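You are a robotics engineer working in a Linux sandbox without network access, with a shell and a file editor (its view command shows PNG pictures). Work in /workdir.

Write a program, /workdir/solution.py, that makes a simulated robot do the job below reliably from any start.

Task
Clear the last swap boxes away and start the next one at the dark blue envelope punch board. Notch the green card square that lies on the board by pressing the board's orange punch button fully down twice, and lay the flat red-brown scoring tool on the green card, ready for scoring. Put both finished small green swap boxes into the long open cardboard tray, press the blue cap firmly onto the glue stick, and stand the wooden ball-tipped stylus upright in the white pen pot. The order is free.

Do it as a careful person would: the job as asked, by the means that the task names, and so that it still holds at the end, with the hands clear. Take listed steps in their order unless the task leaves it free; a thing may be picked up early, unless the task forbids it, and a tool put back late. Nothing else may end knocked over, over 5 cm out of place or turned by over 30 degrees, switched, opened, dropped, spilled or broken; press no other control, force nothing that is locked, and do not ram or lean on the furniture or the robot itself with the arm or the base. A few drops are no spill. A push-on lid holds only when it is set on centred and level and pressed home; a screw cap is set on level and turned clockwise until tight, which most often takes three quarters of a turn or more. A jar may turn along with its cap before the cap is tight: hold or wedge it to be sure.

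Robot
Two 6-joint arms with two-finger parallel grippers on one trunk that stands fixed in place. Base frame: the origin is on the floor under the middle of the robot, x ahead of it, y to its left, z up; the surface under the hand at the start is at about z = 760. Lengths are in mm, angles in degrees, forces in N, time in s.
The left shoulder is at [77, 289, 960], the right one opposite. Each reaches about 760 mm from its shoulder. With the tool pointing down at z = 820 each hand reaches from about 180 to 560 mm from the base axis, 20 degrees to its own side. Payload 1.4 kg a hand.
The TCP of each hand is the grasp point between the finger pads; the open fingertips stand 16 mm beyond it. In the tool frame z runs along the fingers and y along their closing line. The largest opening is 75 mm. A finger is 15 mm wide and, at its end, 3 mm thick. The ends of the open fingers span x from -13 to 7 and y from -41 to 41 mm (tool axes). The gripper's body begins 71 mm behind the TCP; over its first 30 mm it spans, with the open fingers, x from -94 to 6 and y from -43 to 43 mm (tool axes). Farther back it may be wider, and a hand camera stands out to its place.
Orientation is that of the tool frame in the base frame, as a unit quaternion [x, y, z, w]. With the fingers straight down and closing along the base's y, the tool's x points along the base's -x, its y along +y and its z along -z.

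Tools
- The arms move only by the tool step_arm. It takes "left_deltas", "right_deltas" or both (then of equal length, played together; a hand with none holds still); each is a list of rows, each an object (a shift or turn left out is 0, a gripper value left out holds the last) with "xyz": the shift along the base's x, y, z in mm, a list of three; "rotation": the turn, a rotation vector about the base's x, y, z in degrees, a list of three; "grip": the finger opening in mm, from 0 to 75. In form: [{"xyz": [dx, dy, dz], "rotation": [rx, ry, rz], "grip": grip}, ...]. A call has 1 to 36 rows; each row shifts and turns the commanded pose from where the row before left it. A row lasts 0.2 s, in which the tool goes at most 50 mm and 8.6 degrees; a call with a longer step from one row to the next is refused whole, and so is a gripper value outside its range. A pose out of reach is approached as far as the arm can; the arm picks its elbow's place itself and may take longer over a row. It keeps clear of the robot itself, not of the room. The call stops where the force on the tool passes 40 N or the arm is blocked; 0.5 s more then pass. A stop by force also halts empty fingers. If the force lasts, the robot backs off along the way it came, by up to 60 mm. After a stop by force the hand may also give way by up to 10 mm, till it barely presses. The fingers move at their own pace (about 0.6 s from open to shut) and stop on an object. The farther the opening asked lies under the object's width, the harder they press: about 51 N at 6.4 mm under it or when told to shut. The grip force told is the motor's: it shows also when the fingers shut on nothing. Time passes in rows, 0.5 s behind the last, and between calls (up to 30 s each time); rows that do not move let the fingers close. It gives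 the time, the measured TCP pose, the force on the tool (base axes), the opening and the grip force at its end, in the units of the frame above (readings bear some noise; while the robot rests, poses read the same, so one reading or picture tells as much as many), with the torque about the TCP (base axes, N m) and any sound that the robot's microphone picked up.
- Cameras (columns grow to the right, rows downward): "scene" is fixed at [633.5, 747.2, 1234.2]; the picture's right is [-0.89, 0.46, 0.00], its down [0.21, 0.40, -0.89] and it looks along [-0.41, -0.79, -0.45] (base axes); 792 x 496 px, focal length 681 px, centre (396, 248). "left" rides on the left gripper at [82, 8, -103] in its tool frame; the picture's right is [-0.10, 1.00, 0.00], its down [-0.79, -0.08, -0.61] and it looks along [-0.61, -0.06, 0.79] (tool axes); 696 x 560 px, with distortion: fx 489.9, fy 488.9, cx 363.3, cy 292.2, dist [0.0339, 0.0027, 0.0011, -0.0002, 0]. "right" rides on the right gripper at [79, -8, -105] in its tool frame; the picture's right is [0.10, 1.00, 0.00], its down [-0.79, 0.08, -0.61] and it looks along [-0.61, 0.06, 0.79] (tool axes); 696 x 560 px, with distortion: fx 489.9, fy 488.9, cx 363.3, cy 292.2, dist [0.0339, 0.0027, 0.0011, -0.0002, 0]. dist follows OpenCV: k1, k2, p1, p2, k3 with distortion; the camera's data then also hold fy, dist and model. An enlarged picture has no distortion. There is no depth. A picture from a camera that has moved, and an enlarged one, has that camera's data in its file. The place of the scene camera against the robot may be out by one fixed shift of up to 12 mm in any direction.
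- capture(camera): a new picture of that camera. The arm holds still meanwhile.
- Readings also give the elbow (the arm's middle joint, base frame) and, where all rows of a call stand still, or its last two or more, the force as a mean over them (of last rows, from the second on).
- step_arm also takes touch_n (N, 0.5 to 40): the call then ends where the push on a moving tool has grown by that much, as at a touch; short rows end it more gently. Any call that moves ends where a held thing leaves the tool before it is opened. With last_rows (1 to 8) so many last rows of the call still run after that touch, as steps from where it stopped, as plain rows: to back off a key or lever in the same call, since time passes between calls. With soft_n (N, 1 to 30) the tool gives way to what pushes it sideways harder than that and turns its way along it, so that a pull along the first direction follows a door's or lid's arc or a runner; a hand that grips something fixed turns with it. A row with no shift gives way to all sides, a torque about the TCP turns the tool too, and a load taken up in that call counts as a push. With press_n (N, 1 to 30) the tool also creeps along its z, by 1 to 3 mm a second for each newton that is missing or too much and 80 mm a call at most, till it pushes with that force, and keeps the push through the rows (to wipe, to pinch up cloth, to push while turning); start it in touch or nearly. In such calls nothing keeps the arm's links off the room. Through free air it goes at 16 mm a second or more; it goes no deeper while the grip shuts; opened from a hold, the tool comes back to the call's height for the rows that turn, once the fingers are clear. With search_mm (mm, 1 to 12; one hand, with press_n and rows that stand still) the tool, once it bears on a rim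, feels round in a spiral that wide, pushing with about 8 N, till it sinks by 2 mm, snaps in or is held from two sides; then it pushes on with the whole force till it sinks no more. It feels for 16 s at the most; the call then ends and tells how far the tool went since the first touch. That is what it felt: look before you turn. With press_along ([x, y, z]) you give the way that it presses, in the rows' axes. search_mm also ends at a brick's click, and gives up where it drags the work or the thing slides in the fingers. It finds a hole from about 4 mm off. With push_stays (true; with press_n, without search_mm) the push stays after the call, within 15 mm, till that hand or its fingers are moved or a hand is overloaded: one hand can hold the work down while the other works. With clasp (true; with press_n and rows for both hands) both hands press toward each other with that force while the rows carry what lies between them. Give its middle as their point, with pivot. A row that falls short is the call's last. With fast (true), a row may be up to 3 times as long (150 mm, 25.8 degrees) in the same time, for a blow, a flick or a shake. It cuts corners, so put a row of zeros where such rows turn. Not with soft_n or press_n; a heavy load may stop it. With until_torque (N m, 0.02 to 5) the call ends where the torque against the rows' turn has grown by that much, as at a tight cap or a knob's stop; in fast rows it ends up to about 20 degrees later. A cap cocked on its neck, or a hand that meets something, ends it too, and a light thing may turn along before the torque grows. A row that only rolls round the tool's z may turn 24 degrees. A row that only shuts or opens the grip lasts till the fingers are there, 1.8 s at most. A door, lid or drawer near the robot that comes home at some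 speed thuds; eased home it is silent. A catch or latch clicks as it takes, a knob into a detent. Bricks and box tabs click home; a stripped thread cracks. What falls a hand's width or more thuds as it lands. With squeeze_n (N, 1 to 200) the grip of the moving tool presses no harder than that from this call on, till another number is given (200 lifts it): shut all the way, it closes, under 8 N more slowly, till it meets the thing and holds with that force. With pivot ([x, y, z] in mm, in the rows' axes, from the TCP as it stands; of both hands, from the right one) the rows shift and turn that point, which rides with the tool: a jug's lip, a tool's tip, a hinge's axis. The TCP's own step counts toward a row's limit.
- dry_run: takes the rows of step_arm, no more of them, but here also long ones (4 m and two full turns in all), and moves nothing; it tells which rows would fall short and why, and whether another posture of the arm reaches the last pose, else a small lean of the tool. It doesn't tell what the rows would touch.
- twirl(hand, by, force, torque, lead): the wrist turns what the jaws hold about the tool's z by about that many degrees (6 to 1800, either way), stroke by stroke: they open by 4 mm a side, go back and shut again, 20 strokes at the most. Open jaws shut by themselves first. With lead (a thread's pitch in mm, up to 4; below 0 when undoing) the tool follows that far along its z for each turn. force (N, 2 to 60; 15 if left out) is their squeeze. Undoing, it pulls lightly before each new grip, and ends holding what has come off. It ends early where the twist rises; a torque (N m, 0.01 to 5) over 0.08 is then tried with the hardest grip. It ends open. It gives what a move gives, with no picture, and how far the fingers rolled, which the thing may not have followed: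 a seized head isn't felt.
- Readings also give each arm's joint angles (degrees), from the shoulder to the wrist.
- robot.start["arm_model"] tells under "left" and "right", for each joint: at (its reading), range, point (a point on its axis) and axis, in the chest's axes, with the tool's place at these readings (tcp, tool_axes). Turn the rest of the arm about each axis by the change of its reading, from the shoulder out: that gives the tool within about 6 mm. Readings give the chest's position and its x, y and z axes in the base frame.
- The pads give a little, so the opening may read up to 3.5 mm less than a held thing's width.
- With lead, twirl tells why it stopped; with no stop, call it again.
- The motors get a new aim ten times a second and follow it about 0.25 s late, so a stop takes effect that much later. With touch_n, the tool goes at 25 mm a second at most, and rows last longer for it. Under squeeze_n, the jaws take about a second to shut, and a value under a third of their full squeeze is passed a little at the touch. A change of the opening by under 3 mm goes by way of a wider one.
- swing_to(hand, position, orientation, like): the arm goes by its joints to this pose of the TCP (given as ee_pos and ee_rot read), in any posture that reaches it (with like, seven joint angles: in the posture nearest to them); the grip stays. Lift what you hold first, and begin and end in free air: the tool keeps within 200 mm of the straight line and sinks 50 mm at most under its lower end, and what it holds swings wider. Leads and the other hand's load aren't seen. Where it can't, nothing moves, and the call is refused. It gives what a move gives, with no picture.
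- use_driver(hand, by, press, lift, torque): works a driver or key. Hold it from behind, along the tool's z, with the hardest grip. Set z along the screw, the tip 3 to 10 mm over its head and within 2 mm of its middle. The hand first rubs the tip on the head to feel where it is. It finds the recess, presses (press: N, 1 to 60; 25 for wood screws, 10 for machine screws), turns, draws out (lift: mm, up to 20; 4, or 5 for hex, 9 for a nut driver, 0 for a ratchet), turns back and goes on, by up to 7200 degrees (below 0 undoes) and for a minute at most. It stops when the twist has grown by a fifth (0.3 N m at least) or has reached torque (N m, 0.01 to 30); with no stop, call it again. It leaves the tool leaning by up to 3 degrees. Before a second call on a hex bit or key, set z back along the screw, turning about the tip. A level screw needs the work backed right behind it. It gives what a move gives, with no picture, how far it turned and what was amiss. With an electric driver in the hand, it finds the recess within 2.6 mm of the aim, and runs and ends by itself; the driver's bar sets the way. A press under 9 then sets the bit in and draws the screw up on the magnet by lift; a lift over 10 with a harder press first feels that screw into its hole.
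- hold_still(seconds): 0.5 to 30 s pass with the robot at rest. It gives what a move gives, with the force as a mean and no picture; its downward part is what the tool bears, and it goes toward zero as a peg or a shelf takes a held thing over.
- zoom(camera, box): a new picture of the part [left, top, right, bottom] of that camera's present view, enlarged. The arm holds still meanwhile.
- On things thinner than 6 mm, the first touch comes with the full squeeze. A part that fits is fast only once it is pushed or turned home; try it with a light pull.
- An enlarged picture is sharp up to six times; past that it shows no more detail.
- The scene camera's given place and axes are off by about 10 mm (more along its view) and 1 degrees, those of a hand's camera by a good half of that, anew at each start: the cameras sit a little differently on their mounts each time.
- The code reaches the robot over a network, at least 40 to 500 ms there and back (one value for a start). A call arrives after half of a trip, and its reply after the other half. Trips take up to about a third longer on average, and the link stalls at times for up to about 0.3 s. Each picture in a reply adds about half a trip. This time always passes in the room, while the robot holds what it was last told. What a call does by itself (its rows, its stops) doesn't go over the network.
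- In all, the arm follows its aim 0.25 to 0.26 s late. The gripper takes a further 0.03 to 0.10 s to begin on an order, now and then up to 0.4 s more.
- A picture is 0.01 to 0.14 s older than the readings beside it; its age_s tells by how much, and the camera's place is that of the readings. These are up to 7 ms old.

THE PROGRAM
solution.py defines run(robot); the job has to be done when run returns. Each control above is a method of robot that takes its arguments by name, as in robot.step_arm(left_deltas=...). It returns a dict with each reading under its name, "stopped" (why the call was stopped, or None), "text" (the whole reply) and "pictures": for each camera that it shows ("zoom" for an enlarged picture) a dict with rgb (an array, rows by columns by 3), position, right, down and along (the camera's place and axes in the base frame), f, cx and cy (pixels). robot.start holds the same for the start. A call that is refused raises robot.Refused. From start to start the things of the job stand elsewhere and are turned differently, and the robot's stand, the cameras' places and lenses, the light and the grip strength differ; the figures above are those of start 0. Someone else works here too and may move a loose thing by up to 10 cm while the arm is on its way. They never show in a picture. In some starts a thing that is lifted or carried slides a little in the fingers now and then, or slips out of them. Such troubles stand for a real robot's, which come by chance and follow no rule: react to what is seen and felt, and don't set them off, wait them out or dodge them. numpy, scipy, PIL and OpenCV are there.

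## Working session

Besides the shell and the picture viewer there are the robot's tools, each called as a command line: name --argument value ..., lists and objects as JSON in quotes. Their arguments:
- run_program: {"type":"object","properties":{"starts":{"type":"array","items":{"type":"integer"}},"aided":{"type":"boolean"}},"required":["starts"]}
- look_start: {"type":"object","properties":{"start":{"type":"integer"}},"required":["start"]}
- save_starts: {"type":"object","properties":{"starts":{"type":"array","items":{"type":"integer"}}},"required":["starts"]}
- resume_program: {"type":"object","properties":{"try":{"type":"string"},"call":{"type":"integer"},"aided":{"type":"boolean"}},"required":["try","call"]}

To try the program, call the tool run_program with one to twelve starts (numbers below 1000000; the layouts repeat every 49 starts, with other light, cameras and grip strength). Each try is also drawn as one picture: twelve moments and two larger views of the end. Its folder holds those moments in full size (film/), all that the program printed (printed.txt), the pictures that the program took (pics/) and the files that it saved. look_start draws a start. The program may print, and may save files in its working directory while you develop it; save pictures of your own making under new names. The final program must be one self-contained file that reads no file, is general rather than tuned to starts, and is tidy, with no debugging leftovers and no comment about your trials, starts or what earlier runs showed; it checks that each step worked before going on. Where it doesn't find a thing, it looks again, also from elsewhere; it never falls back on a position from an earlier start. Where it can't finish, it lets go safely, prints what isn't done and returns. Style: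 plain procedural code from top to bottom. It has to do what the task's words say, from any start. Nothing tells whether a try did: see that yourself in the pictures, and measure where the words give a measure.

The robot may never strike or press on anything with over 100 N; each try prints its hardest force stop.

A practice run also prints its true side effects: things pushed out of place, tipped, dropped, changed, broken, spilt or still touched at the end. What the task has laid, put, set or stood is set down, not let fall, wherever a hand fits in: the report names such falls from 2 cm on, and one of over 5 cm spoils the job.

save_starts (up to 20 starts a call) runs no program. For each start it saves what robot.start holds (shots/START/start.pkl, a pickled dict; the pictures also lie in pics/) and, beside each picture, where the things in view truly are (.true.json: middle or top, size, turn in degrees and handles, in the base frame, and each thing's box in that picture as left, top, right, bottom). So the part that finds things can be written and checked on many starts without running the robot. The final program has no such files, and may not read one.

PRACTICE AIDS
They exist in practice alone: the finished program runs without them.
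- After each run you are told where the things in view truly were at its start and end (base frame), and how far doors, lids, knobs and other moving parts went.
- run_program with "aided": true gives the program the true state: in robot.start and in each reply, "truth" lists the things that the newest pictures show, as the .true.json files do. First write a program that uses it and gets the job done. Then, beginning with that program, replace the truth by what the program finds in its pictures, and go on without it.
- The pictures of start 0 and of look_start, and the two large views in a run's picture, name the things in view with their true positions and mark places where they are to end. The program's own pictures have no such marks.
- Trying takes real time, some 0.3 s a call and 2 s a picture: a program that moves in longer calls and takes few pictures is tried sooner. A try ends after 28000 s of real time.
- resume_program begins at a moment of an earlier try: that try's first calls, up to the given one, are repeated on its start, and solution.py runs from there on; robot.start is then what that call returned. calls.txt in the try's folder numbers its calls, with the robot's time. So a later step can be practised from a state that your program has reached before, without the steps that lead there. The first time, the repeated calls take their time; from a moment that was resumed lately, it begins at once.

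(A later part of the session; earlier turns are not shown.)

```bash
cd /workdir; cat dev/core.py
```

```text
from types import SimpleNamespace

import cv2
import numpy as np
from scipy.optimize import least_squares
from scipy.spatial.transform import Rotation

TABLE = 760.0
CARD_TOP, CARD_SIDE = TABLE + 8.7, 104.35
HANDS = ("left", "right")
JOINTS = [0, 1, 3, 4, 5, 6]
UP = np.array([0.0, 0.0, 1.0])
EMPTY = np.zeros((0, 4))


class Trouble(Exception):
    """A step did not work."""


# ---------------------------------------------------------------- geometry

def turn(rotvec):
    return Rotation.from_rotvec(rotvec, degrees=True).as_matrix()


def rotvec(matrix):
    return Rotation.from_matrix(matrix).as_rotvec(degrees=True)


def heading(yaw):
    a = np.radians(yaw)
    return np.stack([np.cos(a), np.sin(a), 0 * a], -1)


def bearing(vector):
    return np.degrees(np.arctan2(vector[..., 1], vector[..., 0]))


def wrap(angle, period=360.0):
    return (angle + period / 2) % period - period / 2


def attitude(yaw, tilt, roll=0.0):
    """Tool axes with the fingers leaning by tilt from straight down toward yaw, and by roll to the side of it."""
    angles = np.stack(np.broadcast_arrays(yaw, roll, 180.0 - tilt), -1)
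    return Rotation.from_euler("ZXY", angles.reshape(-1, 3), degrees=True).as_matrix().reshape(angles.shape + (3,))


def apply(matrix, vector):
    return np.einsum("...ij,...j->...i", matrix, vector)


def combinations(*values):
    return [grid.ravel() for grid in np.meshgrid(*values)]


def circle(radius, z, count=36):
    return radius * heading(np.arange(count) * 360 / count) + z * UP


def rectangle(length, width, z, step=1000.0):
    """Points round a level rectangle: its corners, and more at about that step."""
    corners = np.array([(1, 1, 1), (-1, 1, 1), (-1, -1, 1), (1, -1, 1), (1, 1, 1)]) * [length / 2, width / 2, z]
    return np.vstack([np.linspace(a, b, int(np.linalg.norm(b - a) / step) + 1, endpoint=False) for a, b in zip(corners, corners[1:])])


# ---------------------------------------------------------------- arm model

def make_arm(start, hand):
    model, chest = start["arm_model"][hand], np.array(start["chest position"])
    axes = np.array(model["axis"])[JOINTS]
    arm = SimpleNamespace(
        hand=hand, zero=np.array(model["at"])[JOINTS], limits=np.array(model["range"])[JOINTS],
        points=np.array(model["point"])[JOINTS] + chest, axes=axes / np.linalg.norm(axes, axis=1)[:, None],
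        tcp=np.array(model["tcp"]) + chest, tool=Rotation.from_matrix(np.array(model["tool_axes"]).T).as_matrix(),
        offsets=np.zeros(6), mount=np.zeros(6), foot=np.zeros(6), slack=np.zeros(6), lead=np.zeros(6), load=EMPTY,
        parked=False)
    place, axes = read_pose(start, hand)
    picture = start["pictures"][hand]
    arm.eye = axes.T @ (picture["position"] - place)
    arm.eye_axes = axes.T @ picture_axes(picture)
    arm.lens, arm.size = picture_lens(picture), np.array(picture["rgb"].shape[1::-1])
    return arm


SAG = np.array([0, 0.0008, 0.0015, 0.006, 0.006, 0])
BACKLASH = np.array([0.15, 0, 0, 0.05, 0.05, 0.04])
STIFFNESS = np.array([80.0, 80.0, 80.0, 10.0, 10.0, 10.0])
FRICTION = np.array([0.18, 0.6, 0.45, 0.32, 0.32, 0.35]) + BACKLASH
MOST_LEAD = np.array([0.4, 1.0, 0.9, 0.5, 0.5, 0.5])


def forward(arm, q):
    """TCP, tool axes, joint points and joint axes for joint angles q (one set or many)."""
    rot, shift, points, axes = np.broadcast_to(np.eye(3), q.shape[:-1] + (3, 3)), 0.0, [], []
    for j in range(6):
        points.append(rot @ arm.points[j] + shift)
        axes.append(rot @ arm.axes[j])
        rot = rot @ turn((q[..., j:j + 1] - arm.zero[j]) * arm.axes[j])
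        shift = points[j] - rot @ arm.points[j]
    return rot @ arm.tcp + shift, rot @ arm.tool, np.stack(points, -2), np.stack(axes, -2)


def inverse(arm, place, axes, seed=None):
    """Joint angles for tool poses, and how far they fall short."""
    if seed is None:
        out = bearing(place - apply(axes, np.array([44.0, 0, 167])) - arm.points[0])
        roll = wrap(bearing(axes[..., 1]) - 90 - out)
        sign = arm.axes[0][2]
        seed = np.stack(np.broadcast_arrays(sign * out, 30.0, 80.0, 50.0, 90.0, -sign * roll), -1)
    q = np.clip(seed, *arm.limits.T)
    for _ in range(16):
        tcp, tool, points, pivots = forward(arm, q)
        miss = np.concatenate([place - tcp, 3 * rotvec(axes @ np.swapaxes(tool, -1, -2))], -1)
        rate = np.concatenate([np.radians(np.cross(pivots, tcp[..., None, :] - points)), 3 * pivots], -1)
        step = np.linalg.solve(rate @ np.swapaxes(rate, -1, -2) + 0.01 * np.eye(6), apply(rate, miss)[..., None])[..., 0]
        q = np.clip(q + step / np.maximum(1, np.abs(step).max(-1, keepdims=True) / 20), *arm.limits.T)
        if np.abs(step).max() < 0.001:
            break
    return q, np.linalg.norm(miss, axis=-1)


def joint_errors(arm, q):
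    """True minus read joint angles: the calibrated offsets and the wrist's sag under the hand."""
    tcp, tool, points, axes = forward(arm, q)
    lever = np.cross((tcp + apply(tool, np.array([-40.0, 0, -110])))[..., None, :] - points, -UP)
    return arm.offsets + SAG * (lever * axes).sum(-1)


def read_pose(readings, hand):
    return np.array(readings[hand + "_ee_pos"]), Rotation.from_quat(readings[hand + "_ee_rot"]).as_matrix()


def read_joints(readings, hand):
    return np.array(readings[hand + "_joint angles"])[JOINTS]


def corrected(arm, q, slack, place, axes):
    """Where a frame that rides on the hand, read at this place with these axes, truly is."""
    read_tcp, read_tool = forward(arm, q)[:2]
    tcp, tool = forward(arm, q - slack + joint_errors(arm, q))[:2]
    change, lean = tool @ np.swapaxes(read_tool, -1, -2), turn(arm.foot[3:])
    return arm.points[0] + arm.foot[:3] + (tcp + apply(change, place - read_tcp) - arm.points[0]) @ lean.T, lean @ change @ axes


def true_pose(arm, q):
    return corrected(arm, q, 0.0, *forward(arm, q)[:2])


def hand_pose(job, arm):
    return corrected(arm, read_joints(job.now, arm.hand), arm.slack, *read_pose(job.now, arm.hand))


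def joints_now(job, arm):
    return inverse(arm, *read_pose(job.now, arm.hand), read_joints(job.now, arm.hand))[0] - arm.slack


def joints_for(arm, place, axes, seed=None):
    """Readings at which the hand is truly at this pose, and how far that falls short."""
    lean = turn(arm.foot[3:])
    place, axes = arm.points[0] + (place - arm.points[0] - arm.foot[:3]) @ lean, lean.T @ axes
    q = inverse(arm, place, axes, seed)[0]
    errors = joint_errors(arm, q)
    shifted = SimpleNamespace(**{**vars(arm), "limits": arm.limits + arm.offsets[:, None]})
    q, short = inverse(shifted, place, axes, q)
    return q - errors, short


# ---------------------------------------------------------------- room for the hand

BODY = np.array([(x, y, -88, 25) for x in (-14, -44, -74) for y in (-24, 24)]
                + [(-44, 0, -135, 40), (-44, 0, -190, 55), (25, 0, -120, 12), (55, 0, -118, 14), (88, 0, -114, 27)], float)
FINGER_BALLS = np.array([(-3, 2, 7, 6), (-4, 3, -7, 9), (-9, 5, -25, 13), (-5, 8, -46, 13), (-28, 8, -46, 16),
                         (-5, 12, -62, 13), (-35, 12, -62, 13), (-66, 12, -62, 14)], float)
STAND, MAST = np.array([153.0, 420.0, 847.0]), (0.0, 0.0, 40.0, 2000.0)
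STAND_BALLS = np.array([(x, side * y, z, radius) for side in (-1, 1) for x, y, z, radius in (
    (-76, 31, -53, 46), (-3, 51, -68, 27), (-3, 30, -18, 27), (101, 0, -118, 21), (-44, 0, -135, 65))], float)
KEEP_OFF = np.array([[0, 0, 38, 0, 10, 0], [0, 0, 8, 0, 10, 0]])
HOVER = 60.0
RIMS = {"tray": (rectangle(197, 127, 28, 10), 2), "pot": (circle(39, 98, 24), 2)}
BULKS = {"tray": RIMS["tray"], "pot": ([108 * UP], 42), "stick": ([88 * UP], 14), "cap": ([29 * UP], 14),
         "box": (rectangle(36, 18, 20), 12), "button": ([22 * UP], 24), "card": ([6 * UP], 90),
         "tool": (np.linspace((-48, 0, 6), (48, 0, 6), 7), 9), "stylus": (np.linspace((-50, 0, 9), (50, 0, 9), 9), 5)}


def kind_of(name):
    return name.split()[-1]


def obstacles(job, arm, at):
    """What is in the hand's way, as upright cylinders: x, y, radius, top.

    Of the thing at which it is to work only a rim counts, nor does the board under it; the other arm will have made room.
    """
    posts = [MAST] + [(*one.points[0][:2], 55.0, 1010.0) for one in job.arms.values()] + job.clutter
    on_board = at and job.things[at].place[2] > CARD_TOP - 2
    for name, thing in job.things.items():
        tops, radius = RIMS.get(name, ([], 0)) if name == at or name == "card" and on_board else BULKS[kind_of(name)]
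        posts += [(x, y, radius, z) for x, y, z in placed(np.reshape(tops, (-1, 3)), thing)]
    if not at:
        place, axes, points, _ = forward(other_arm(job, arm), read_joints(job.now, other_arm(job, arm).hand))
        parts = np.vstack([np.linspace(points[2], points[3], 5), place + BODY[:, :3] @ axes.T, place])
        posts += [(x, y, 50.0, 2000.0) for x, y, _ in parts]
    return np.array(posts)


def other_arm(job, arm):
    return job.arms["left" if arm.hand == "right" else "right"]


def nearest_arm(job, thing):
    return min(job.arms.values(), key=lambda arm: np.linalg.norm(thing.place - arm.points[0]))


def placed(points, thing):
    return thing.place + points @ turn(thing.yaw * UP).T


def clearance(job, arm, places, axes, opening, at=None):
    """How far the hand and its load stay from the table and the known things.

    Where it works at a thing, that thing does not count, and the fingers may touch the table.
    """
    load = EMPTY if at else arm.load
    balls = np.vstack([BODY, FINGER_BALLS, FINGER_BALLS * [1, -1, 1, 1], load])
    slides = np.repeat([0, 0.5, -0.5, 0], [len(BODY), len(FINGER_BALLS), len(FINGER_BALLS), len(load)])
    middles = places[:, None] + np.einsum("nij,bj->nbi", axes, balls[:, :3])
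    middles += slides[:, None] * (np.reshape(opening, (-1, 1)) * axes[:, :, 1])[:, None]
    gaps = np.full(middles.shape[:2], np.inf)
    xs, ys, zs = np.moveaxis(middles, -1, 0).copy()
    for x, y, radius, top in obstacles(job, arm, at):
        near = (np.abs(xs - x) < radius + 90) & (np.abs(ys - y) < radius + 90) & (zs < top + 90)
        aside, above = np.hypot(xs[near] - x, ys[near] - y) - radius, zs[near] - top
        gaps[near] = np.minimum(gaps[near], np.hypot(aside.clip(0), above.clip(0)) + np.maximum(aside, above).clip(None, 0))
    low = len(BODY) if at else len(balls)
    gaps[:, :low] = np.minimum(gaps[:, :low], middles[:, :low, 2] - TABLE - 5)
    return (gaps - balls[:, 3]).min(1)


def off_stand(arm, q):
    """How far the hand is from where the robot halts it before its own stand."""
    places, axes = forward(arm, q)[:2]
    middles = places[:, None] + np.einsum("nij,bj->nbi", axes, STAND_BALLS[:, :3])
    return (np.linalg.norm(np.maximum(np.abs(middles) - STAND, 0), axis=-1) - STAND_BALLS[:, 3]).min(1)


YAW, TILT, ROLL, ASIDE, OPENING, LIKING = range(3, 9)


def make_ways(place, yaw, tilt, roll, aside, opening, liking):
    """Ways to work at a thing, as rows: the TCP and attitude in its frame, a shift to the side, the opening, a liking."""
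    return np.stack(np.broadcast_arrays(*np.moveaxis(place, -1, 0), yaw, tilt, roll, aside, opening, liking), -1)


def stance(thing, ways):
    place = placed(ways[..., :3] + ways[..., ASIDE, None] * heading(ways[..., YAW] + 90), thing)
    return place, attitude(thing.yaw + ways[..., YAW], ways[..., TILT], ways[..., ROLL])


def perch(place, axes, hover):
    """Above a place of work and drawn back from it, so that the hand camera has it in view."""
    return place + hover * UP - axes[..., 2] * [60, 60, 0]


def joint_room(arm, places, axes):
    """The joint readings for these poses, and how far they stay from the joints' ends and the robot's stand."""
    q, short = joints_for(arm, places, axes)
    spare = np.minimum(q - arm.limits[:, 0] - KEEP_OFF[0], arm.limits[:, 1] - q - KEEP_OFF[1]).min(1)
    return q, np.minimum(np.where(short < 0.5, 1.5 * spare, -1), 1.5 * off_stand(arm, q) - 4)


def rate(job, arm, name, ways, hover):
    """Score ways to work at a thing by the room that they leave the hand and the joints; -inf where one will not do."""
    rows, back = np.unique(ways.reshape(-1, ways.shape[-1]).round(1), axis=0, return_inverse=True)
    places, axes = stance(job.things[name], rows)
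    room, ease = np.minimum(clearance(job, arm, places, axes, rows[:, OPENING], name), 15), np.zeros(len(rows))
    for halts in (places + hover * UP, perch(places, axes, hover), places):
        live = np.flatnonzero(room > 1)
        if len(live):
            q, spare = joint_room(arm, halts[live], axes[live])
            room[live] = np.minimum(room[live], spare)
            ease[live] = -np.abs(q - [0, 0, 100, 0, 90, 0]) @ [0, 0, 0.03, 0, 0.05, 0.02]
    scores = np.where(room > 1, np.minimum(room, 5 + 0.4 * room) + ease - np.abs(rows[:, TILT:OPENING]) @ [0.06, 0.5, 0.35] + rows[:, LIKING], -np.inf)
    return scores[back.ravel()].reshape(ways.shape[:-1])


# ---------------------------------------------------------------- moving

def send(job, arm, rows, **options):
    before, arm.parked = read_joints(job.now, arm.hand), False
    job.now = job.robot.step_arm(**{arm.hand + "_deltas": rows}, **options)
    arm.slack = np.clip(arm.slack + read_joints(job.now, arm.hand) - before, -BACKLASH, BACKLASH)
    job.heard += job.now["text"].partition("heard:")[2]
    return job.now["stopped"]


def drive(job, arm, aims, grip=None, rest=0, **options):
    """Command a list of joint angles, and keep track of how far the command leads the arm."""
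    places, axes = forward(arm, np.vstack([joints_now(job, arm) + arm.lead, aims]))[:2]
    rows = []
    for shift, spin in zip(np.diff(places, axis=0), rotvec(axes[1:] @ np.swapaxes(axes[:-1], 1, 2))):
        parts = int(max(np.linalg.norm(shift) / 45, np.linalg.norm(spin) / 8)) + 1
        rows += [{"xyz": (shift / parts).tolist(), "rotation": (spin / parts).tolist()} for _ in range(parts)]
    if grip is not None:
        rows[0]["grip"] = float(grip)
    rows += [{}] * rest
    for first in range(0, len(rows), 36):
        stopped = send(job, arm, rows[first:first + 36], **options)
        if stopped or "out of reach" in job.now["text"] or "commanded pose is now" in job.now["text"]:
            arm.lead = np.zeros(6)
            raise Trouble(stopped or "the arm fell short of its aim")
    arm.lead = aims[-1] - joints_now(job, arm)


def follow(job, arm, path, **options):
    """Drive freely through a list of joint readings, leading the command by what friction holds back.

    A lead that is left beyond what friction explains is an error of the reckoning, and is dropped.
    """
    lags = [np.clip(arm.lead, -FRICTION, FRICTION)]
    for step in np.diff(np.vstack([joints_now(job, arm), path]), axis=0):
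        lags.append(np.clip(lags[-1] + 2 * step, -FRICTION, FRICTION))
    drive(job, arm, path + lags[1:], **options)
    arm.lead = np.clip(arm.lead, -MOST_LEAD, MOST_LEAD)


def push(job, arm, shift, pace=5.0, **options):
    """Shift the commanded pose, whether or not the hand can follow."""
< truncated lines 329-375 >
...short > 2:
        raise Trouble("out of reach")
    start, share = joints_now(job, arm), np.linspace(0, 1, 41)[:, None]
    bounds = np.min([start, end, arm.limits[:, 0] + 8], 0), np.max([start, end, arm.limits[:, 1] - 8], 0)
    arc, opening = np.minimum(1, 5 * np.minimum(share, 1 - share)), max(job.now[arm.hand + "_opening"], options.get("grip", 0))
    best, most = None, -np.inf
    for rise, unfold in ((0, 0), (4, 0), (8, 0), (0, 12), (14, 0), (0, 25), (22, 0), (12, 25), (32, 0)):
        along = share if rise < 8 else np.clip(1.25 * share - 0.125, 0, 1)
        bulge = rise * np.array([0, -1, -0.3, 1, 0, 0]) + unfold * np.array([0, 0.6, -1, 0.4, 0, 0])
        path = np.clip(start + along * (end - start) + arc * bulge, *bounds)
        room = np.minimum(clearance(job, arm, *true_pose(arm, path), opening), 3 * off_stand(arm, path) + 5)
        spare = (room - np.minimum(22, np.minimum(room[0] - 3 + 80 * share, room[-1] + 77 - 80 * share)[:, 0])).min()
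        if spare > most + 1:
            best, most = path, spare
        if spare >= 0:
            break
    if most < -20:
        raise Trouble("there is no free way for the hand")
    follow(job, arm, paced(arm, best), **options)


def line(job, arm, place, axes=None, pace=20.0, **options):
    """Go to a true pose in a straight line."""
    here, now = hand_pose(job, arm)
    spin = np.zeros(3) if axes is None else rotvec(axes @ now.T)
    share = eased(row_count(max(np.linalg.norm(place - here), 5 * np.linalg.norm(spin)), pace))
    seed = np.tile(read_joints(job.now, arm.hand), (len(share), 1))
    path = joints_for(arm, here + share * (place - here), turn(share * spin) @ now, seed)[0]
    follow(job, arm, path, **options)


def lift(job, arm, height, **options):
    """Go straight up, leaning the fingers outward where the arm would else be stretched."""
    place, axes = hand_pose(job, arm)
    leans = turn(np.outer(np.arange(0, 25, 3), heading(bearing(place - arm.points[0]) - 90))) @ axes
    q = joints_for(arm, np.tile(place + height * UP, (len(leans), 1)), leans)[0]
    line(job, arm, place + height * UP, leans[np.argmax(q[:, 2] > 44)], **options)


def sink(job, arm, place, beyond=0.0, step=4.0):
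    """Go down to a true place, or up to so far beyond it, in short steps that make up for straying, till the hand bears on something.

    Gives the height over the place at which it ends.
    """
    radius, place = np.linalg.norm((place - arm.points[0])[:2]), place - beyond * UP
    across = np.cross(UP, heading(bearing(place - arm.points[0]))) * arm.axes[0][2]
    miss, lag = place - hand_pose(job, arm)[0], 0.0
    for _ in range(40):
        borne, early = job.now[arm.hand + "_wrist_force"][2], -miss[2] > beyond + 3
        if miss[2] > -1.5 or lag > np.interp(borne, [3, 3.1, 6], [15, 5, 1]) + 3.5 * early:
            break
        stuck = np.sign(miss @ across) * FRICTION[0] - np.clip(arm.lead[0], -FRICTION[0], FRICTION[0])
        nudge = 0.6 * np.radians(stuck) * radius * across * (abs(miss @ across) > 0.0012 * radius)
        drop, before = min(-miss[2], step), miss[2]
        push(job, arm, np.r_[0.7 * miss[:2], -drop] + nudge, rest=1)
        miss = place - hand_pose(job, arm)[0]
        lag = max(0.0, lag + drop - (miss[2] - before) - 0.5)
    return -miss[2] - beyond


def park(job, arm):
    side = np.sign(arm.points[0][1])
    if not arm.parked:
        swing(job, arm, arm.points[0] * [1, 1, 0] + 250 * heading(60 * side) + 990 * UP, attitude(60.0 * side, 0.0))
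    arm.parked = True


def take_turn(job, arm):
    """Clear the other arm out of the way of this one."""
    park(job, other_arm(job, arm))
    job.busy = arm
    return arm


def note(job, arm, *more):
    p,R=hand_pose(job,arm); n=job.now; h=arm.hand
    snd=[l for l in n['text'].split('\n') if l.startswith('heard')]
    print('%.0f'%n['time'],h[0],*more,p,'F',np.array(n.get(h+'_mean force',n[h+'_wrist_force'])),'o',n[h+'_opening'],(n['stopped'] or '')[:70],*snd,file=job.out)


# ---------------------------------------------------------------- pictures

def picture_axes(picture):
    return Rotation.from_matrix(np.column_stack([picture["right"], picture["down"], picture["along"]])).as_matrix()


def picture_lens(picture):
    return np.array([[picture["f"], 0, picture["cx"]], [0, picture.get("fy", picture["f"]), picture["cy"]], [0, 0, 1]])


def make_view(picture, arm, readings):
    """A picture without lens distortion, with its colours as logarithmic ratios."""
    lens, rgb = picture_lens(picture), np.ascontiguousarray(picture["rgb"])
    if picture.get("dist") is not None:
        rgb = cv2.undistort(rgb, lens, np.array(picture["dist"], float))
    logs = np.log(cv2.GaussianBlur(rgb.astype(np.float32), (0, 0), 0.8) + 4)
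    view = SimpleNamespace(rgb=rgb, lens=lens, light=logs[..., 1], red=logs[..., 0] - logs[..., 1],
                           blue=logs[..., 2] - logs[..., 1], arm=arm,
                           read=(np.array(picture["position"], float), picture_axes(picture)))
    view.place, view.axes = view.read
    view.free = np.pad(np.ones(np.subtract(rgb.shape[:2], 8), np.uint8), 4)
    if arm:
        view.q, view.slack = read_joints(readings, arm.hand), arm.slack
        view.opening, view.load = readings[arm.hand + "_opening"], arm.load
        locate_view(view)
    return view


FINGER = [np.array(part, float) for part in (
    [(4, -1, 19), (4, 4, 19), (-9, -1, 19), (-9, 4, 19), (8, -1, -8), (8, 8, -8), (-16, -1, -8), (-16, 8, -8)],
    [(8, -1, -8), (8, 8, -8), (-16, -1, -8), (-16, 8, -8), (9, -1, -72), (9, 26, -52), (9, 29, -72), (-50, -1, -72)])]
SPHERE = np.vstack([circle(np.sqrt(1 - z ** 2), z, 12) for z in (-0.95, -0.55, 0, 0.55, 0.95)])
RAIL = np.array([(x, y, z) for x in (-94, 9) for y in (-75, 75) for z in (-64, -100)], float)


def hand_pixels(view, points, mount):
    """Where points given in the tool frame show in that hand's camera."""
    arm = view.arm
    eye = SimpleNamespace(lens=view.lens, place=arm.eye + arm.eye_axes @ mount[:3], axes=arm.eye_axes @ turn(mount[3:]))
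    return project(eye, points)


def locate_view(view):
    """Give a hand camera's view its true place, and mark what the gripper and its load hide."""
    place, axes = corrected(view.arm, view.q, view.slack, *view.read)
    view.place, view.axes = place + axes @ view.arm.mount[:3], axes @ turn(view.arm.mount[3:])
    view.free = np.pad(np.ones(np.subtract(view.rgb.shape[:2], 12), np.uint8), 6)
    load = [np.vstack([ball[:3] + 1.1 * ball[3] * SPHERE for ball in view.load])] if len(view.load) else []
    for part in [(part + [0, view.opening / 2, 0]) * [1, side, 1] for part in FINGER for side in (-1, 1)] + [RAIL] + load:
        pixels = np.clip(hand_pixels(view, part, view.arm.mount), -2e4, 2e4).astype(np.int32)
        cv2.fillConvexPoly(view.free, cv2.convexHull(pixels), 0)
    view.free = cv2.erode(view.free, np.ones((7, 7), np.uint8))


def snap(job, arm):
    return make_view(job.robot.capture(camera=arm.hand)["pictures"][arm.hand], arm, job.now)


def enlarged(job, arm, target, size):
    """An enlarged picture from the hand, of so many mm to either side of a target."""
    place, axes = hand_pose(job, arm)
    half = int(arm.lens[0, 0] * size / np.linalg.norm(target - place - axes @ arm.eye))
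    middle = hand_pixels(SimpleNamespace(arm=arm, lens=arm.lens), (target - place) @ axes, arm.mount)
    middle = np.clip(middle, half, arm.size - half).astype(int)
    picture = job.robot.zoom(camera=arm.hand, box=[*(middle - half).tolist(), *(middle + half).tolist()])["pictures"]["zoom"]
    return make_view(picture, arm, job.now)


def sample(image, pixels):
    return cv2.remap(image.astype(np.float32), pixels.astype(np.float32), None, cv2.INTER_LINEAR, borderMode=cv2.BORDER_REPLICATE)


def project(view, points):
    seen = (points - view.place) @ (view.axes @ view.lens.T)
    return seen[..., :2] / np.maximum(seen[..., 2:], 1e-3)


def on_level(view, pixels, z):
    """Where the rays through these pixels meet the level z."""
    rays = np.concatenate([pixels, np.ones_like(pixels[..., :1])], -1) @ np.linalg.inv(view.lens).T @ view.axes.T
    return view.place + rays * (z - view.place[2]) / np.minimum(rays[..., 2:], -1e-3)


def blobs(mask, least=30):
    """The outlines of a mask's patches."""
    found = cv2.findContours(mask.astype(np.uint8), cv2.RETR_EXTERNAL, cv2.CHAIN_APPROX_NONE)[0]
    return [outline[:, 0] for outline in found if cv2.contourArea(outline) >= least]


def in_the_clear(view, pixels, margin=3):
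    clear = cv2.erode(view.free, np.ones((2 * margin + 1,) * 2, np.uint8))
    return clear[pixels[:, 1], pixels[:, 0]] > 0


# ---------------------------------------------------------------- calibration

def card_outline(view):
    """The outline of the largest green patch that might be the card, or None."""
    best, most = None, 4500.0
    for outline in blobs((view.red < -0.4) & (view.blue < 0.12) & (view.free > 0), 400):
        flat = on_level(view, outline * 1.0, CARD_TOP)
        area = cv2.contourArea(flat[:, :2].astype(np.float32))
        if most < area < 17000 and np.linalg.norm(flat.mean(0)[:2]) < 700:
            best, most = outline, area
    return best


def card_sighting(view):
    """The green card's middle and yaw by this view, and for each side the pixels of the ends of its visible part; or None."""
    best = card_outline(view)
    if best is None:
        return None
    outward = np.roll(best, -4, 0) - np.roll(best, 4, 0)
    outward = outward[:, ::-1] * [-1, 1] / np.maximum(1, np.linalg.norm(outward, axis=1))[:, None]
    rgb = sample(view.rgb, best[:, None] + outward[:, None] * np.linspace(-5, 5, 41)[:, None])
    green = rgb[..., 1] - rgb[..., 0]
    inside, outside = green[:, :6].mean(1), green[:, -6:].mean(1)
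    share = ((green - outside[:, None]) / np.maximum(inside - outside, 1)[:, None]).clip(0, 1).mean(1)
    edge = best + outward * (10.25 * share[:, None] - 5.125)
    flat = on_level(view, edge, CARD_TOP)
    run = np.roll(flat, -4, 0) - np.roll(flat, 4, 0)
    plain = (rgb[:, -6:, 2].mean(1) > 0.9 * rgb[:, -6:, 1].mean(1)) & in_the_clear(view, best, 5)
    plain &= np.roll(plain, 4) & np.roll(plain, -4)
    if plain.sum() < 100:
        return None
    yaw = bearing(heading(4 * bearing(run[plain])).sum(0)) / 4
    normals, ends = heading(yaw + np.arange(0, 360, 90)), []
    for normal in normals:
        out = flat @ normal
        side = edge[plain & (out > out.max() - 9) & (np.abs(run @ normal) < 0.3 * np.linalg.norm(run, axis=1))]
        if len(side) < 12:
            return None
        along, middle = cv2.fitLine(side.astype(np.float32), cv2.DIST_HUBER, 0.5, 0.01, 0.001).reshape(2, 2)
        ends.append(middle + np.outer(np.percentile((side - middle) @ along, [8, 92]), along))
    outs = (on_level(view, np.array(ends), CARD_TOP).mean(1) * normals).sum(1)
    if np.abs(np.log((outs[:2] + outs[2:]) / CARD_SIDE)).max() > 0.25:
        return None
    return SimpleNamespace(view=view, ends=ends, middle=outs @ normals / 2 + CARD_TOP * UP, yaw=yaw)


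def card_sightings(views):
    """The sightings of the card in these views, placed by the latest calibration."""
    for view in views:
        locate_view(view)
    return list(filter(None, map(card_sighting, views)))


SPREAD = np.array([0.001, 0.4, 0.5, 3.0, 3.0, 3.5, 3.5, 3.5, 3.5, 0.35, 0.35, 0.35, 4.0, 1.0, 3.0, 0.15, 0.2, 0.3])
SIDE_SPREAD = 0.3
SHIFT_SIGMA, SHAPE_SIGMA = 0.5, 0.2


def set_errors(arm, x):
    """Joint offsets, camera mount and foot pose; the foot takes up the wrist's offsets, as the TCP reads about true."""
    side = np.sign(arm.points[0][1])
    arm.offsets, arm.mount = x[:6], x[6:12]
    arm.foot = x[12:] + [3.7 * x[3], 0, -4.0, 0.22 * side, -0.8, -0.3 * side * x[4]]


def calibrate(sightings):
    """Fit the arms' joint offsets, camera mounts and feet to each arm's sightings of the card."""
    arms, every = [seen[0].view.arm for seen in sightings], sum(sightings, [])
    spread = np.r_[np.tile(SPREAD, len(arms)), 30, 30, 20, SIDE_SPREAD]
    yaw = bearing(heading(4 * np.array([one.yaw for one in every])).sum(0)) / 4
    guess = np.r_[np.median([one.middle for one in every], 0)[:2], yaw, CARD_SIDE]

    def misses(x):
        card_x, card_y, yaw, side = guess + (x * spread)[-4:]
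        out = []
        for arm, own, seen in zip(arms, (x * spread)[:-4].reshape(len(arms), -1), sightings):
            set_errors(arm, own)
            places, axes = corrected(arm, *map(np.array, zip(*[(one.view.q, one.view.slack, *one.view.read) for one in seen])))
            for one, place, rot in zip(seen, places + axes @ own[6:9], axes @ turn(own[9:12])):
                flat = on_level(SimpleNamespace(lens=one.view.lens, place=place, axes=rot), np.array(one.ends), CARD_TOP)
                normals = heading(yaw + 90 * (np.arange(4) + np.round((one.yaw - yaw) / 90)))
                miss = apply(flat - [card_x, card_y, 0], normals) - side / 2
                shift = (miss[:2] - miss[2:]).mean(1) / 2
                out += [shift / SHIFT_SIGMA, (miss - np.r_[shift, -shift][:, None]).ravel() / SHAPE_SIGMA]
        return np.concatenate(out)

    x = np.zeros(len(spread))
    for scale in (30.0, 2.0):
        x = least_squares(lambda x: np.r_[np.arcsinh(misses(x) / scale) * scale, x], x, max_nfev=25).x
    print('cal', guess + (x * spread)[-4:], np.sqrt(np.mean(misses(x) ** 2)), [len(seen) for seen in sightings])
    for arm, own in zip(arms, (x * spread)[:-4].reshape(len(arms), -1)):
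        set_errors(arm, own)


def stations(job, arm, target, distances, lift):
    """Free hand poses whose camera has a target at these distances, lift degrees above its picture's middle."""
    yaw, tilt, distance = combinations(np.arange(-100, 101, 20.0), np.arange(-30, 41, 10.0), distances)
    axes = attitude(bearing(target - arm.points[0]) + yaw, tilt)
    ray = arm.eye_axes @ [0, -np.sin(np.radians(lift)), np.cos(np.radians(lift))]
    places = target - apply(axes, arm.eye + np.outer(distance, ray))
    q, spare = joint_room(arm, places, axes)
    behind = np.array([max(target[0] - 70, STAND[0] + 20), 0, target[2]])
    over_stand = np.cross(places + axes @ arm.eye - behind, STAND + 12 - behind)[:, 1] < 0
    good = (spare > 5) & (clearance(job, arm, places, axes, 75) > 22) & (np.abs(q[:, 4] - 90) < 45) & over_stand
    if not good.any():
        raise Trouble("the hand has no room to look")
    return [values[good] for values in (places, axes, q, yaw, tilt, distance)]


def card_stations(job, arm, card, been, count):
    """Hand poses that see the card, with joint angles as unlike each other's and those that have been as can be."""
    places, axes, q = stations(job, arm, card, np.arange(240, 400, 35.0), 9.0)[:3]
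    chosen = []
    for _ in range(count):
        chosen.append(np.argmax(np.linalg.norm(q[:, None] - np.array(been), axis=2).min(1)))
        been.append(q[chosen[-1]])
    return [(places[i], axes[i]) for i in sorted(chosen, key=lambda i: q[i, 5])]
```

```bash
cd /workdir; sed -n 325,378p dev/core.py
```

```text
def push(job, arm, shift, pace=5.0, **options):
    """Shift the commanded pose, whether or not the hand can follow."""
    aim = joints_now(job, arm) + arm.lead
    place, axes = forward(arm, aim)[:2]
    count = int(np.linalg.norm(shift) / pace) + 1
    places = place + np.arange(1, count + 1)[:, None] / count * shift
    drive(job, arm, inverse(arm, places, np.tile(axes, (count, 1, 1)), np.tile(aim, (count, 1)))[0], **options)


def bear(job, arm, force, rows=4, **options):
    """Command the joints as far beyond where they stand as it takes to press with this force."""
    q = joints_now(job, arm)
    tcp, _, points, axes = forward(arm, q)
    lead = np.degrees(np.cross(axes, tcp - points) @ force / 1000 / STIFFNESS)
    drive(job, arm, q + np.linspace(arm.lead, lead, rows + 1)[1:], **options)


def set_grip(job, arm, opening, **options):
    aim = joints_now(job, arm) + arm.lead
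    stopped = send(job, arm, [{"grip": float(opening)}, {}], **options)
    arm.lead = np.zeros(6) if stopped else aim - joints_now(job, arm)
    if stopped:
        raise Trouble(stopped)


def eased(count):
    """Shares of a way for count rows, with a gentle start and end."""
    speed = np.minimum(1, np.minimum(np.arange(1, count + 1), np.arange(count, 0, -1)) / 2.5)
    return np.cumsum(speed)[:, None] / speed.sum()


def row_count(length, pace):
    return int(np.ceil(length / pace + 1.6)) if length > 0.4 * pace else 1


def paced(arm, path, pace=32.0):
    """A path of joint readings, cut into rows of a length that the arm can follow."""
    places, axes = forward(arm, path)[:2]
    steps = np.maximum(np.linalg.norm(np.diff(places, axis=0), axis=1),
                       5 * np.linalg.norm(rotvec(axes[1:] @ np.swapaxes(axes[:-1], 1, 2)), axis=1))
    way = np.r_[0, np.cumsum(steps + 1e-6)]
    shares = eased(row_count(way[-1], pace))[:, 0]
    return np.column_stack([np.interp(shares * way[-1], way, angles) for angles in path.T])


def swing(job, arm, place, axes, **options):
    """Go to a true pose by the joints, in an arc that is high enough to clear what stands on the table."""
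    end, short = joints_for(arm, place, axes)
    if short > 2:
        raise Trouble("out of reach")
    start, share = joints_now(job, arm), np.linspace(0, 1, 41)[:, None]
    bounds = np.min([start, end, arm.limits[:, 0] + 8], 0), np.max([start, end, arm.limits[:, 1] - 8], 0)
```

```bash
cd /workdir; cat dev/sight.py
```

```text
from core import *

# ---------------------------------------------------------------- finding things in pictures


def ramp(values, low, high):
    return np.clip((values - low) / (high - low), 0, 1)


TONES = {
    "light": lambda view: 3 * view.light,
    "green": lambda view: ramp(view.red, -0.2, -0.6),
    "blue": lambda view: ramp(view.blue, 0.18, 0.38) * ramp(view.red, 0.25, 0.1),
    "orange": lambda view: ramp(view.blue, -0.5, -0.9) * ramp(view.red, 0.15, 0.3),
    "rust": lambda view: ramp(view.red, 0.34, 0.54) * ramp(np.abs(view.blue + 0.42), 0.38, 0.22),
    "wood": lambda view: ramp(view.red - view.blue, 0.3, 0.5) * ramp(view.red - view.blue, 1.15, 0.95) * ramp(view.red, 0.55, 0.45),
    "grey": lambda view: ramp(np.abs(view.red) + np.abs(view.blue), 0.6, 0.35),
    "white": lambda view: ramp(np.abs(view.red) + np.abs(view.blue), 0.55, 0.2) * ramp(view.light, 4.3, 4.7),
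    "board": lambda view: ramp(view.blue - view.red, 0.05, 0.15) * ramp(view.light, 4.9, 4.6),
    "gaudy": lambda view: (view.blue < -0.75) | (view.blue > 0.28) | ((np.abs(view.red - 0.55) < 0.25) & (view.blue > -0.1)),
}
PATCH, EDGE, LINE = range(3)
CAP_SEAT = 60.0


def outline(points):
    """Probes x, y, z and inward heading round an anticlockwise outline."""
    return np.column_stack([points, bearing(np.roll(points, -1, 0) - np.roll(points, 1, 0)) + 90])


def rings(radius, *heights, count=20):
    return np.vstack([outline(circle(radius, z, count)) for z in heights])


def frames(length, width, step, *heights):
    return np.vstack([outline(rectangle(length, width, z, step)) for z in heights])


def spindle(along, half_widths, z):
    """Probes round a shape that is symmetric about its long axis."""
    x = np.r_[np.arange(along[0], along[-1], 5.0), along[-1]]
    side = np.column_stack([x, -np.interp(x, along, half_widths), z + 0 * x])
    return outline(np.vstack([side, side[::-1] * [1, -1, 1]]))


def spots(x, y, z, inward=0.0):
    return np.column_stack(combinations(x, y, z, inward))


def shape(period, level, least, *traits):
    """A thing's looks: the turn after which it looks the same, its foot's height if that is fixed, the least score, its traits.

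    A trait is a tone, whether that fills a PATCH, ends at an EDGE or changes along a LINE, and probes for where.
    """
    radius = max(np.hypot(*probes[:, :2].T).max() for _, _, probes in traits)
    return SimpleNamespace(period=period, level=level, least=least, traits=traits, radius=radius, notch=np.degrees(5 / radius))


SHAPES = {
    "card": shape(90, CARD_TOP, 0.38,
                  ("green", PATCH, spots([-35, 0, 35], [-35, 0, 35], 0)),
                  ("green", EDGE, frames(CARD_SIDE, CARD_SIDE, 12, 0))),
    "button": shape(0, CARD_TOP, 0.38,
                    ("orange", PATCH, rings(8, 24, count=8)),
                    ("orange", EDGE, np.vstack([rings(13.5, 24), rings(22.5, 10)]))),
    "tray": shape(180, TABLE, 0.45,
                  ("wood", PATCH, frames(180, 110, 60, 4)),
                  ("light", LINE, np.vstack([frames(200, 130, 14, 28), frames(194, 124, 14, 28)]))),
    "pot": shape(0, TABLE, 0.22,
                 ("white", EDGE, rings(41, 96, count=32)),
                 ("white", EDGE, rings(41, 2, count=32))),
    "stick": shape(0, None, 0.33,
                   ("blue", EDGE, rings(12, 0)),
                   ("blue", EDGE, rings(12, 52)),
                   ("grey", PATCH, rings(12, 28, count=8))),
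    "cap": shape(0, None, 0.45,
                 ("blue", PATCH, rings(8, 4, 28, count=8)),
                 ("blue", EDGE, rings(12.7, 0, 28))),
    "box": shape(180, None, 0.4,
                 ("green", PATCH, spots([-22, -15, 15, 22], [-12, 0, 12], 19)),
                 ("green", EDGE, frames(54, 36, 6, 0, 19)),
                 ("white", EDGE, rings(11, 19))),
    "tool": shape(360, None, 0.6,
                  ("rust", PATCH, spots(np.arange(-50, 41, 10), 0, 5)),
                  ("rust", EDGE, spindle([-56, -48, 0, 30, 56], [4, 7.5, 9, 6.5, 1], 3))),
    "stylus": shape(360, None, 0.57,
                    ("wood", PATCH, spots([15, 24, 33], 0, 4.5)),
                    ("grey", PATCH, spots([-1, 2, 5], [-2, 2], 4.5)),
                    ("grey", PATCH, spots([42, 46, 50], [-1, 0, 1], 4.5)),
                    ("wood", PATCH, spots([-48, -36, -24, -12], 0, 4.5)),
                    ("light", EDGE, spots(-4, [-2, 0, 2], 4.5, 180.0)),
                    ("light", EDGE, spots(8, [-2, 0, 2], 4.5)),
                    *[("light", EDGE, spots(along, -side * half, 4.5, side * 90.0)) for side in (-1, 1)
                      for along, half in ((np.arange(-51, -6, 4), 3.7), (np.arange(11, 36, 4), 4.0))]),
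}


def level_grid(reach, step):
    """Points at that step, out to a reach in x and y."""
    counts = (np.broadcast_to(reach, 2) / step).round()
    return step * np.stack(np.meshgrid(*[np.arange(-n, n + 1) for n in counts], 0, indexing="ij"), -1)[:, :, 0]


def chart(views, tone, form, grid, step):
    """A tone as the views show it on a level grid; for edges and lines, its slope as a complex number."""
    total, weight = np.zeros(grid.shape[:2], np.complex64), np.zeros(grid.shape[:2], np.float32)
    for view in views:
        shown = np.nonzero(sample(view.free, project(view, grid[::8, ::8])))
        if len(shown[0]) == 0:
            continue
        part = tuple(slice(max(0, 8 * cells.min() - 10), 8 * cells.max() + 11) for cells in shown)
        pixels = project(view, grid[part]).astype(np.float32)
        free, values = sample(view.free, pixels), sample(TONES[tone](view), pixels)
        if form != PATCH:
            blur = 0.9 + 0.6 * step
            rise_x, rise_y = np.gradient(5 * blur * cv2.GaussianBlur(values, (0, 0), blur / step), step)
            values = ((rise_x + 1j * rise_y) / np.sqrt(1 + rise_x ** 2 + rise_y ** 2)) ** form
            free = ramp(cv2.GaussianBlur(free, (0, 0), blur / step), 0.9, 1)
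        free *= (400 ** 2 / sum((grid[part][..., k] - view.place[k]) ** 2 for k in range(3)).astype(np.float32)) ** 2.5
        total[part] += values * free
        weight[part] += free
    return (total if form != PATCH else total.real) / np.maximum(weight, 0.1)


def best_match(views, look, middle, reach, yaws, step, taken=()):
    """The place within reach of a middle, and the yaw, at which a shape fits the views best; its score is the traits' harmonic mean."""
    rim = int(look.radius / step) + 3
    grid = middle + level_grid(np.add(reach, rim * step), step)
    allowed = np.pad(np.ones(np.subtract(grid.shape[:2], 2 * rim), bool), rim)
    for place in taken:
        allowed &= np.linalg.norm((grid - place)[..., :2], axis=-1) > 25
    needs = {(tone, form, z) for tone, form, probes in look.traits for z in probes[:, 2]}
    charts = {(tone, form, z): chart(views, tone, form, grid + z * UP, step) for tone, form, z in needs}
    best = SimpleNamespace(place=middle, yaw=0.0, score=0.1)
    for yaw in yaws:
        cells, misfit = np.flatnonzero(allowed), 0.0
        for tone, form, probes in look.traits:
            shifts = (probes[:, :3] @ turn(yaw * UP).T / step).round().astype(int) @ [grid.shape[1], 1, 0]
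            spins = np.exp(-1j * form * np.radians(probes[:, 3] + yaw)).tolist()
            fit = sum(charts[tone, form, z].take(cells + shift) * spin for shift, z, spin in zip(shifts, probes[:, 2], spins))
            misfit = misfit + len(probes) / np.maximum(fit.real, 0.001) / len(look.traits)
            cells, misfit = cells[misfit < 1 / best.score], misfit[misfit < 1 / best.score]
        if len(cells):
            best = SimpleNamespace(place=grid.reshape(-1, 3)[cells[misfit.argmin()]], yaw=yaw, score=1 / misfit.min())
    return best


def ground(job, views, thing, radius):
    """The height of what a thing stands on: the table, a pale mat, the tray's floor or the board."""
    ring = thing.place + circle(min(radius, 30) + 10, 0)[None]
    shares = [chart(views, tone, PATCH, ring, 1).mean() for tone in ("wood", "white", "board")]
    return TABLE + 4 * max(np.argmax(shares), "tray" in job.things and in_tray(job, thing))


def in_tray(job, thing):
    tray = job.things["tray"]
    return (np.abs((thing.place - tray.place) @ turn(tray.yaw * UP))[:2] < [90, 60]).all()


def on_the_stick(job, views):
    """The cap, if it shows on top of the stick."""
    cap = best_match(views, SHAPES["cap"], job.things["stick"].place + CAP_SEAT * UP, 6, [0.0], 1.0)
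    return cap if cap.score > 0.3 else None


def in_the_pot(job, views):
    """The pot, if a steep view of its whole mouth shows a streak of the stylus's wood in it."""
    pot, grid = job.things["pot"], level_grid(36, 1.0)
    mouth, inside = pot.place + 98 * UP, np.linalg.norm(grid, axis=-1) < 30
    for view in views:
        pixels, distance = project(view, mouth + grid), np.linalg.norm(view.place - mouth)
        if distance < min(450, 1.55 * (view.place - mouth)[2]) and sample(view.free, pixels)[inside].min() == 1:
            warmth = cv2.blur(sample(view.red - view.blue, pixels), (5, 5))[inside]
            if np.percentile(warmth, 98) - np.median(warmth) > 0.33:
                return pot
    return None


LOOKALIKES = {"first box": "second box", "second box": "first box", "cap": "stick"}


def find(job, views, name, middle=(430, 0), reach=(290, 660)):
    """The best match for a thing within reach of a middle and away from what looks like it, or None."""
    look, known = SHAPES[kind_of(name)], job.things
    if name == "cap" and "stick" in known and (cap := on_the_stick(job, views)):
        return cap
    if name == "button" and "card" in known:
        middle, reach = known["card"].place, 110
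    taken = [known[LOOKALIKES[name]].place] if LOOKALIKES.get(name) in known else []
    yaws = np.arange(0, look.period or 1, look.notch)
    thing = best_match(views, look, np.r_[middle[:2], look.level or TABLE + 3], reach, yaws, 2.0, taken)
    least = look.least * (0.75 if np.linalg.norm(thing.place[:2] - middle[:2]) < 10 else 1)
    if thing.score > 0.7 * least:
        thing.place[2] = look.level or ground(job, views, thing, look.radius)
        thing = best_match(views, look, thing.place, 5, thing.yaw + look.notch * np.linspace(-1, 1, 11 if look.period else 1), 0.5)
    if thing.score > least:
        return SimpleNamespace(place=thing.place, yaw=thing.yaw if look.period else 0.0, score=thing.score)
    return in_the_pot(job, views) if name == "stylus" and "pot" in known else None


def find_clutter(job, views):
    """Posts where something brightly coloured stands that is none of the job's things."""
    grid = level_grid((304, 700), 4.0) + [454, 0, TABLE + 42]
    solid = cv2.blur(chart(views, "gaudy", PATCH, grid, 4), (3, 3)) > 0.6
    posts = grid[::4, ::4][cv2.dilate(solid.astype(np.uint8), np.ones((3, 3)))[::4, ::4] > 0]
    for name, thing in job.things.items():
        if kind_of(name) in ("button", "stick", "cap", "box", "card"):
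            posts = posts[np.linalg.norm((posts - thing.place)[:, :2], axis=1) > (160 if name == "card" else 55)]
    return [(x, y, 16.0, TABLE + 66) for x, y, _ in posts]


# ---------------------------------------------------------------- looking round

NAMES = ("card", "button", "tray", "pot", "stick", "cap", "first box", "second box", "tool", "stylus")
SURVEY = ((185, 0), (230, 55), (370, 35), (510, 25), (370, -15))


def look_at(job, arm, target, distance, twist=0.0):
    """A picture of a target from above, from about that distance and turned by about that twist."""
    take_turn(job, arm)
    places, axes, _, yaw, tilt, far = stations(job, arm, target, distance + np.arange(-90, 31, 30), 19.0 if arm.load.size else 16.0)
    best = np.argmin(np.abs(yaw - twist) + np.abs(tilt + 5) + 0.3 * np.abs(far - distance))
    swing(job, arm, places[best], axes[best], rest=1, **({} if arm.load.size else {"grip": 75}))
    return snap(job, arm)


def take_stock(job, views):
    """Note where the views show each thing to be."""
    job.things = {}
    for name in NAMES:
        thing = None if job.held and job.held.name == name else find(job, views, name)
        if thing:
            job.things[name] = thing
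    job.clutter = find_clutter(job, views)


def look_round(job, twist=0.0):
    """Pictures from each hand in turn of the table on its side."""
    for arm in sorted(job.arms.values(), key=lambda arm: arm is not job.busy):
        for radius, inward in SURVEY:
            target = arm.points[0] * [1, 1, 0] + radius * heading(-np.sign(arm.points[0][1]) * inward) + TABLE * UP
            yield look_at(job, arm, target, 390, twist)


def survey(job, twist=0.0):
    """Find all things anew; if the stylus lies nowhere, look into the pot as well."""
    take_stock(job, list(look_round(job, twist)))
    pot = job.things.get("pot")
    if pot and "stylus" not in job.things and not job.held:
        if in_the_pot(job, [look_at(job, nearest_arm(job, pot), pot.place + 98 * UP, 280, twist)]):
            job.things["stylus"] = pot
    note(job, job.busy, "survey", *["\n      %s %s %.0f %.2f" % (n, t.place, t.yaw, t.score) for n, t in job.things.items()], len(job.clutter))


def locate(job, *names):
    """Make sure that the places of these things are known; gives the first."""
    for twist in (0.0, 40.0, -40.0):
        if not all(name in job.things for name in names):
            survey(job, twist)
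    for name in names:
        if name not in job.things:
            raise Trouble(f"the {name} cannot be found")
    return job.things[names[0]]


def alike(one, other):
    return np.linalg.norm(one.place - other.place) < 12 and abs(wrap(one.yaw - other.yaw)) < 10


def sighted(job, view, name):
    """Whether a view shows a thing about where it was; wherever near there it shows, that place is noted."""
    old, period = job.things[name], SHAPES[kind_of(name)].period
    thing = max(filter(None, [find(job, [view], name, old.place, reach) for reach in (6, 130)]), key=lambda one: one.score, default=None)
    note(job, view.arm, "sighted", name, *((thing.place, thing.place - old.place, "%.0f %.2f" % (wrap(thing.yaw - old.yaw), thing.score)) if thing else ["NO"]))
    if thing:
        thing.yaw = old.yaw + (period and wrap(thing.yaw - old.yaw, period))
        job.things[name] = thing
    return bool(thing) and alike(old, thing)


def look_for(job, arm, name):
    """Look at a thing from above till a view bears out its last place, and round the table if none does."""
    for twist in (0.0, 50.0, -50.0):
        thing = locate(job, name)
        middle = thing.place + (70 * UP if thing is job.things.get("pot") else BULKS[kind_of(name)][0][0] * UP / 2)
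        if sighted(job, look_at(job, arm, middle, 330 + SHAPES[kind_of(name)].radius / 2, twist), name):
            break
    else:
        del job.things[name]
    return locate(job, name)


def still_there(job, arm, name):
    """Whether a thing is about where it was; if so, the hand ends as it stood."""
    old, pose, opening = job.things[name], hand_pose(job, arm), job.now[arm.hand + "_opening"]
    if sighted(job, snap(job, arm), name):
        return True
    if not alike(old, look_for(job, arm, name)):
        return False
    swing(job, take_turn(job, arm), *pose, grip=opening, rest=1)
    return True
```

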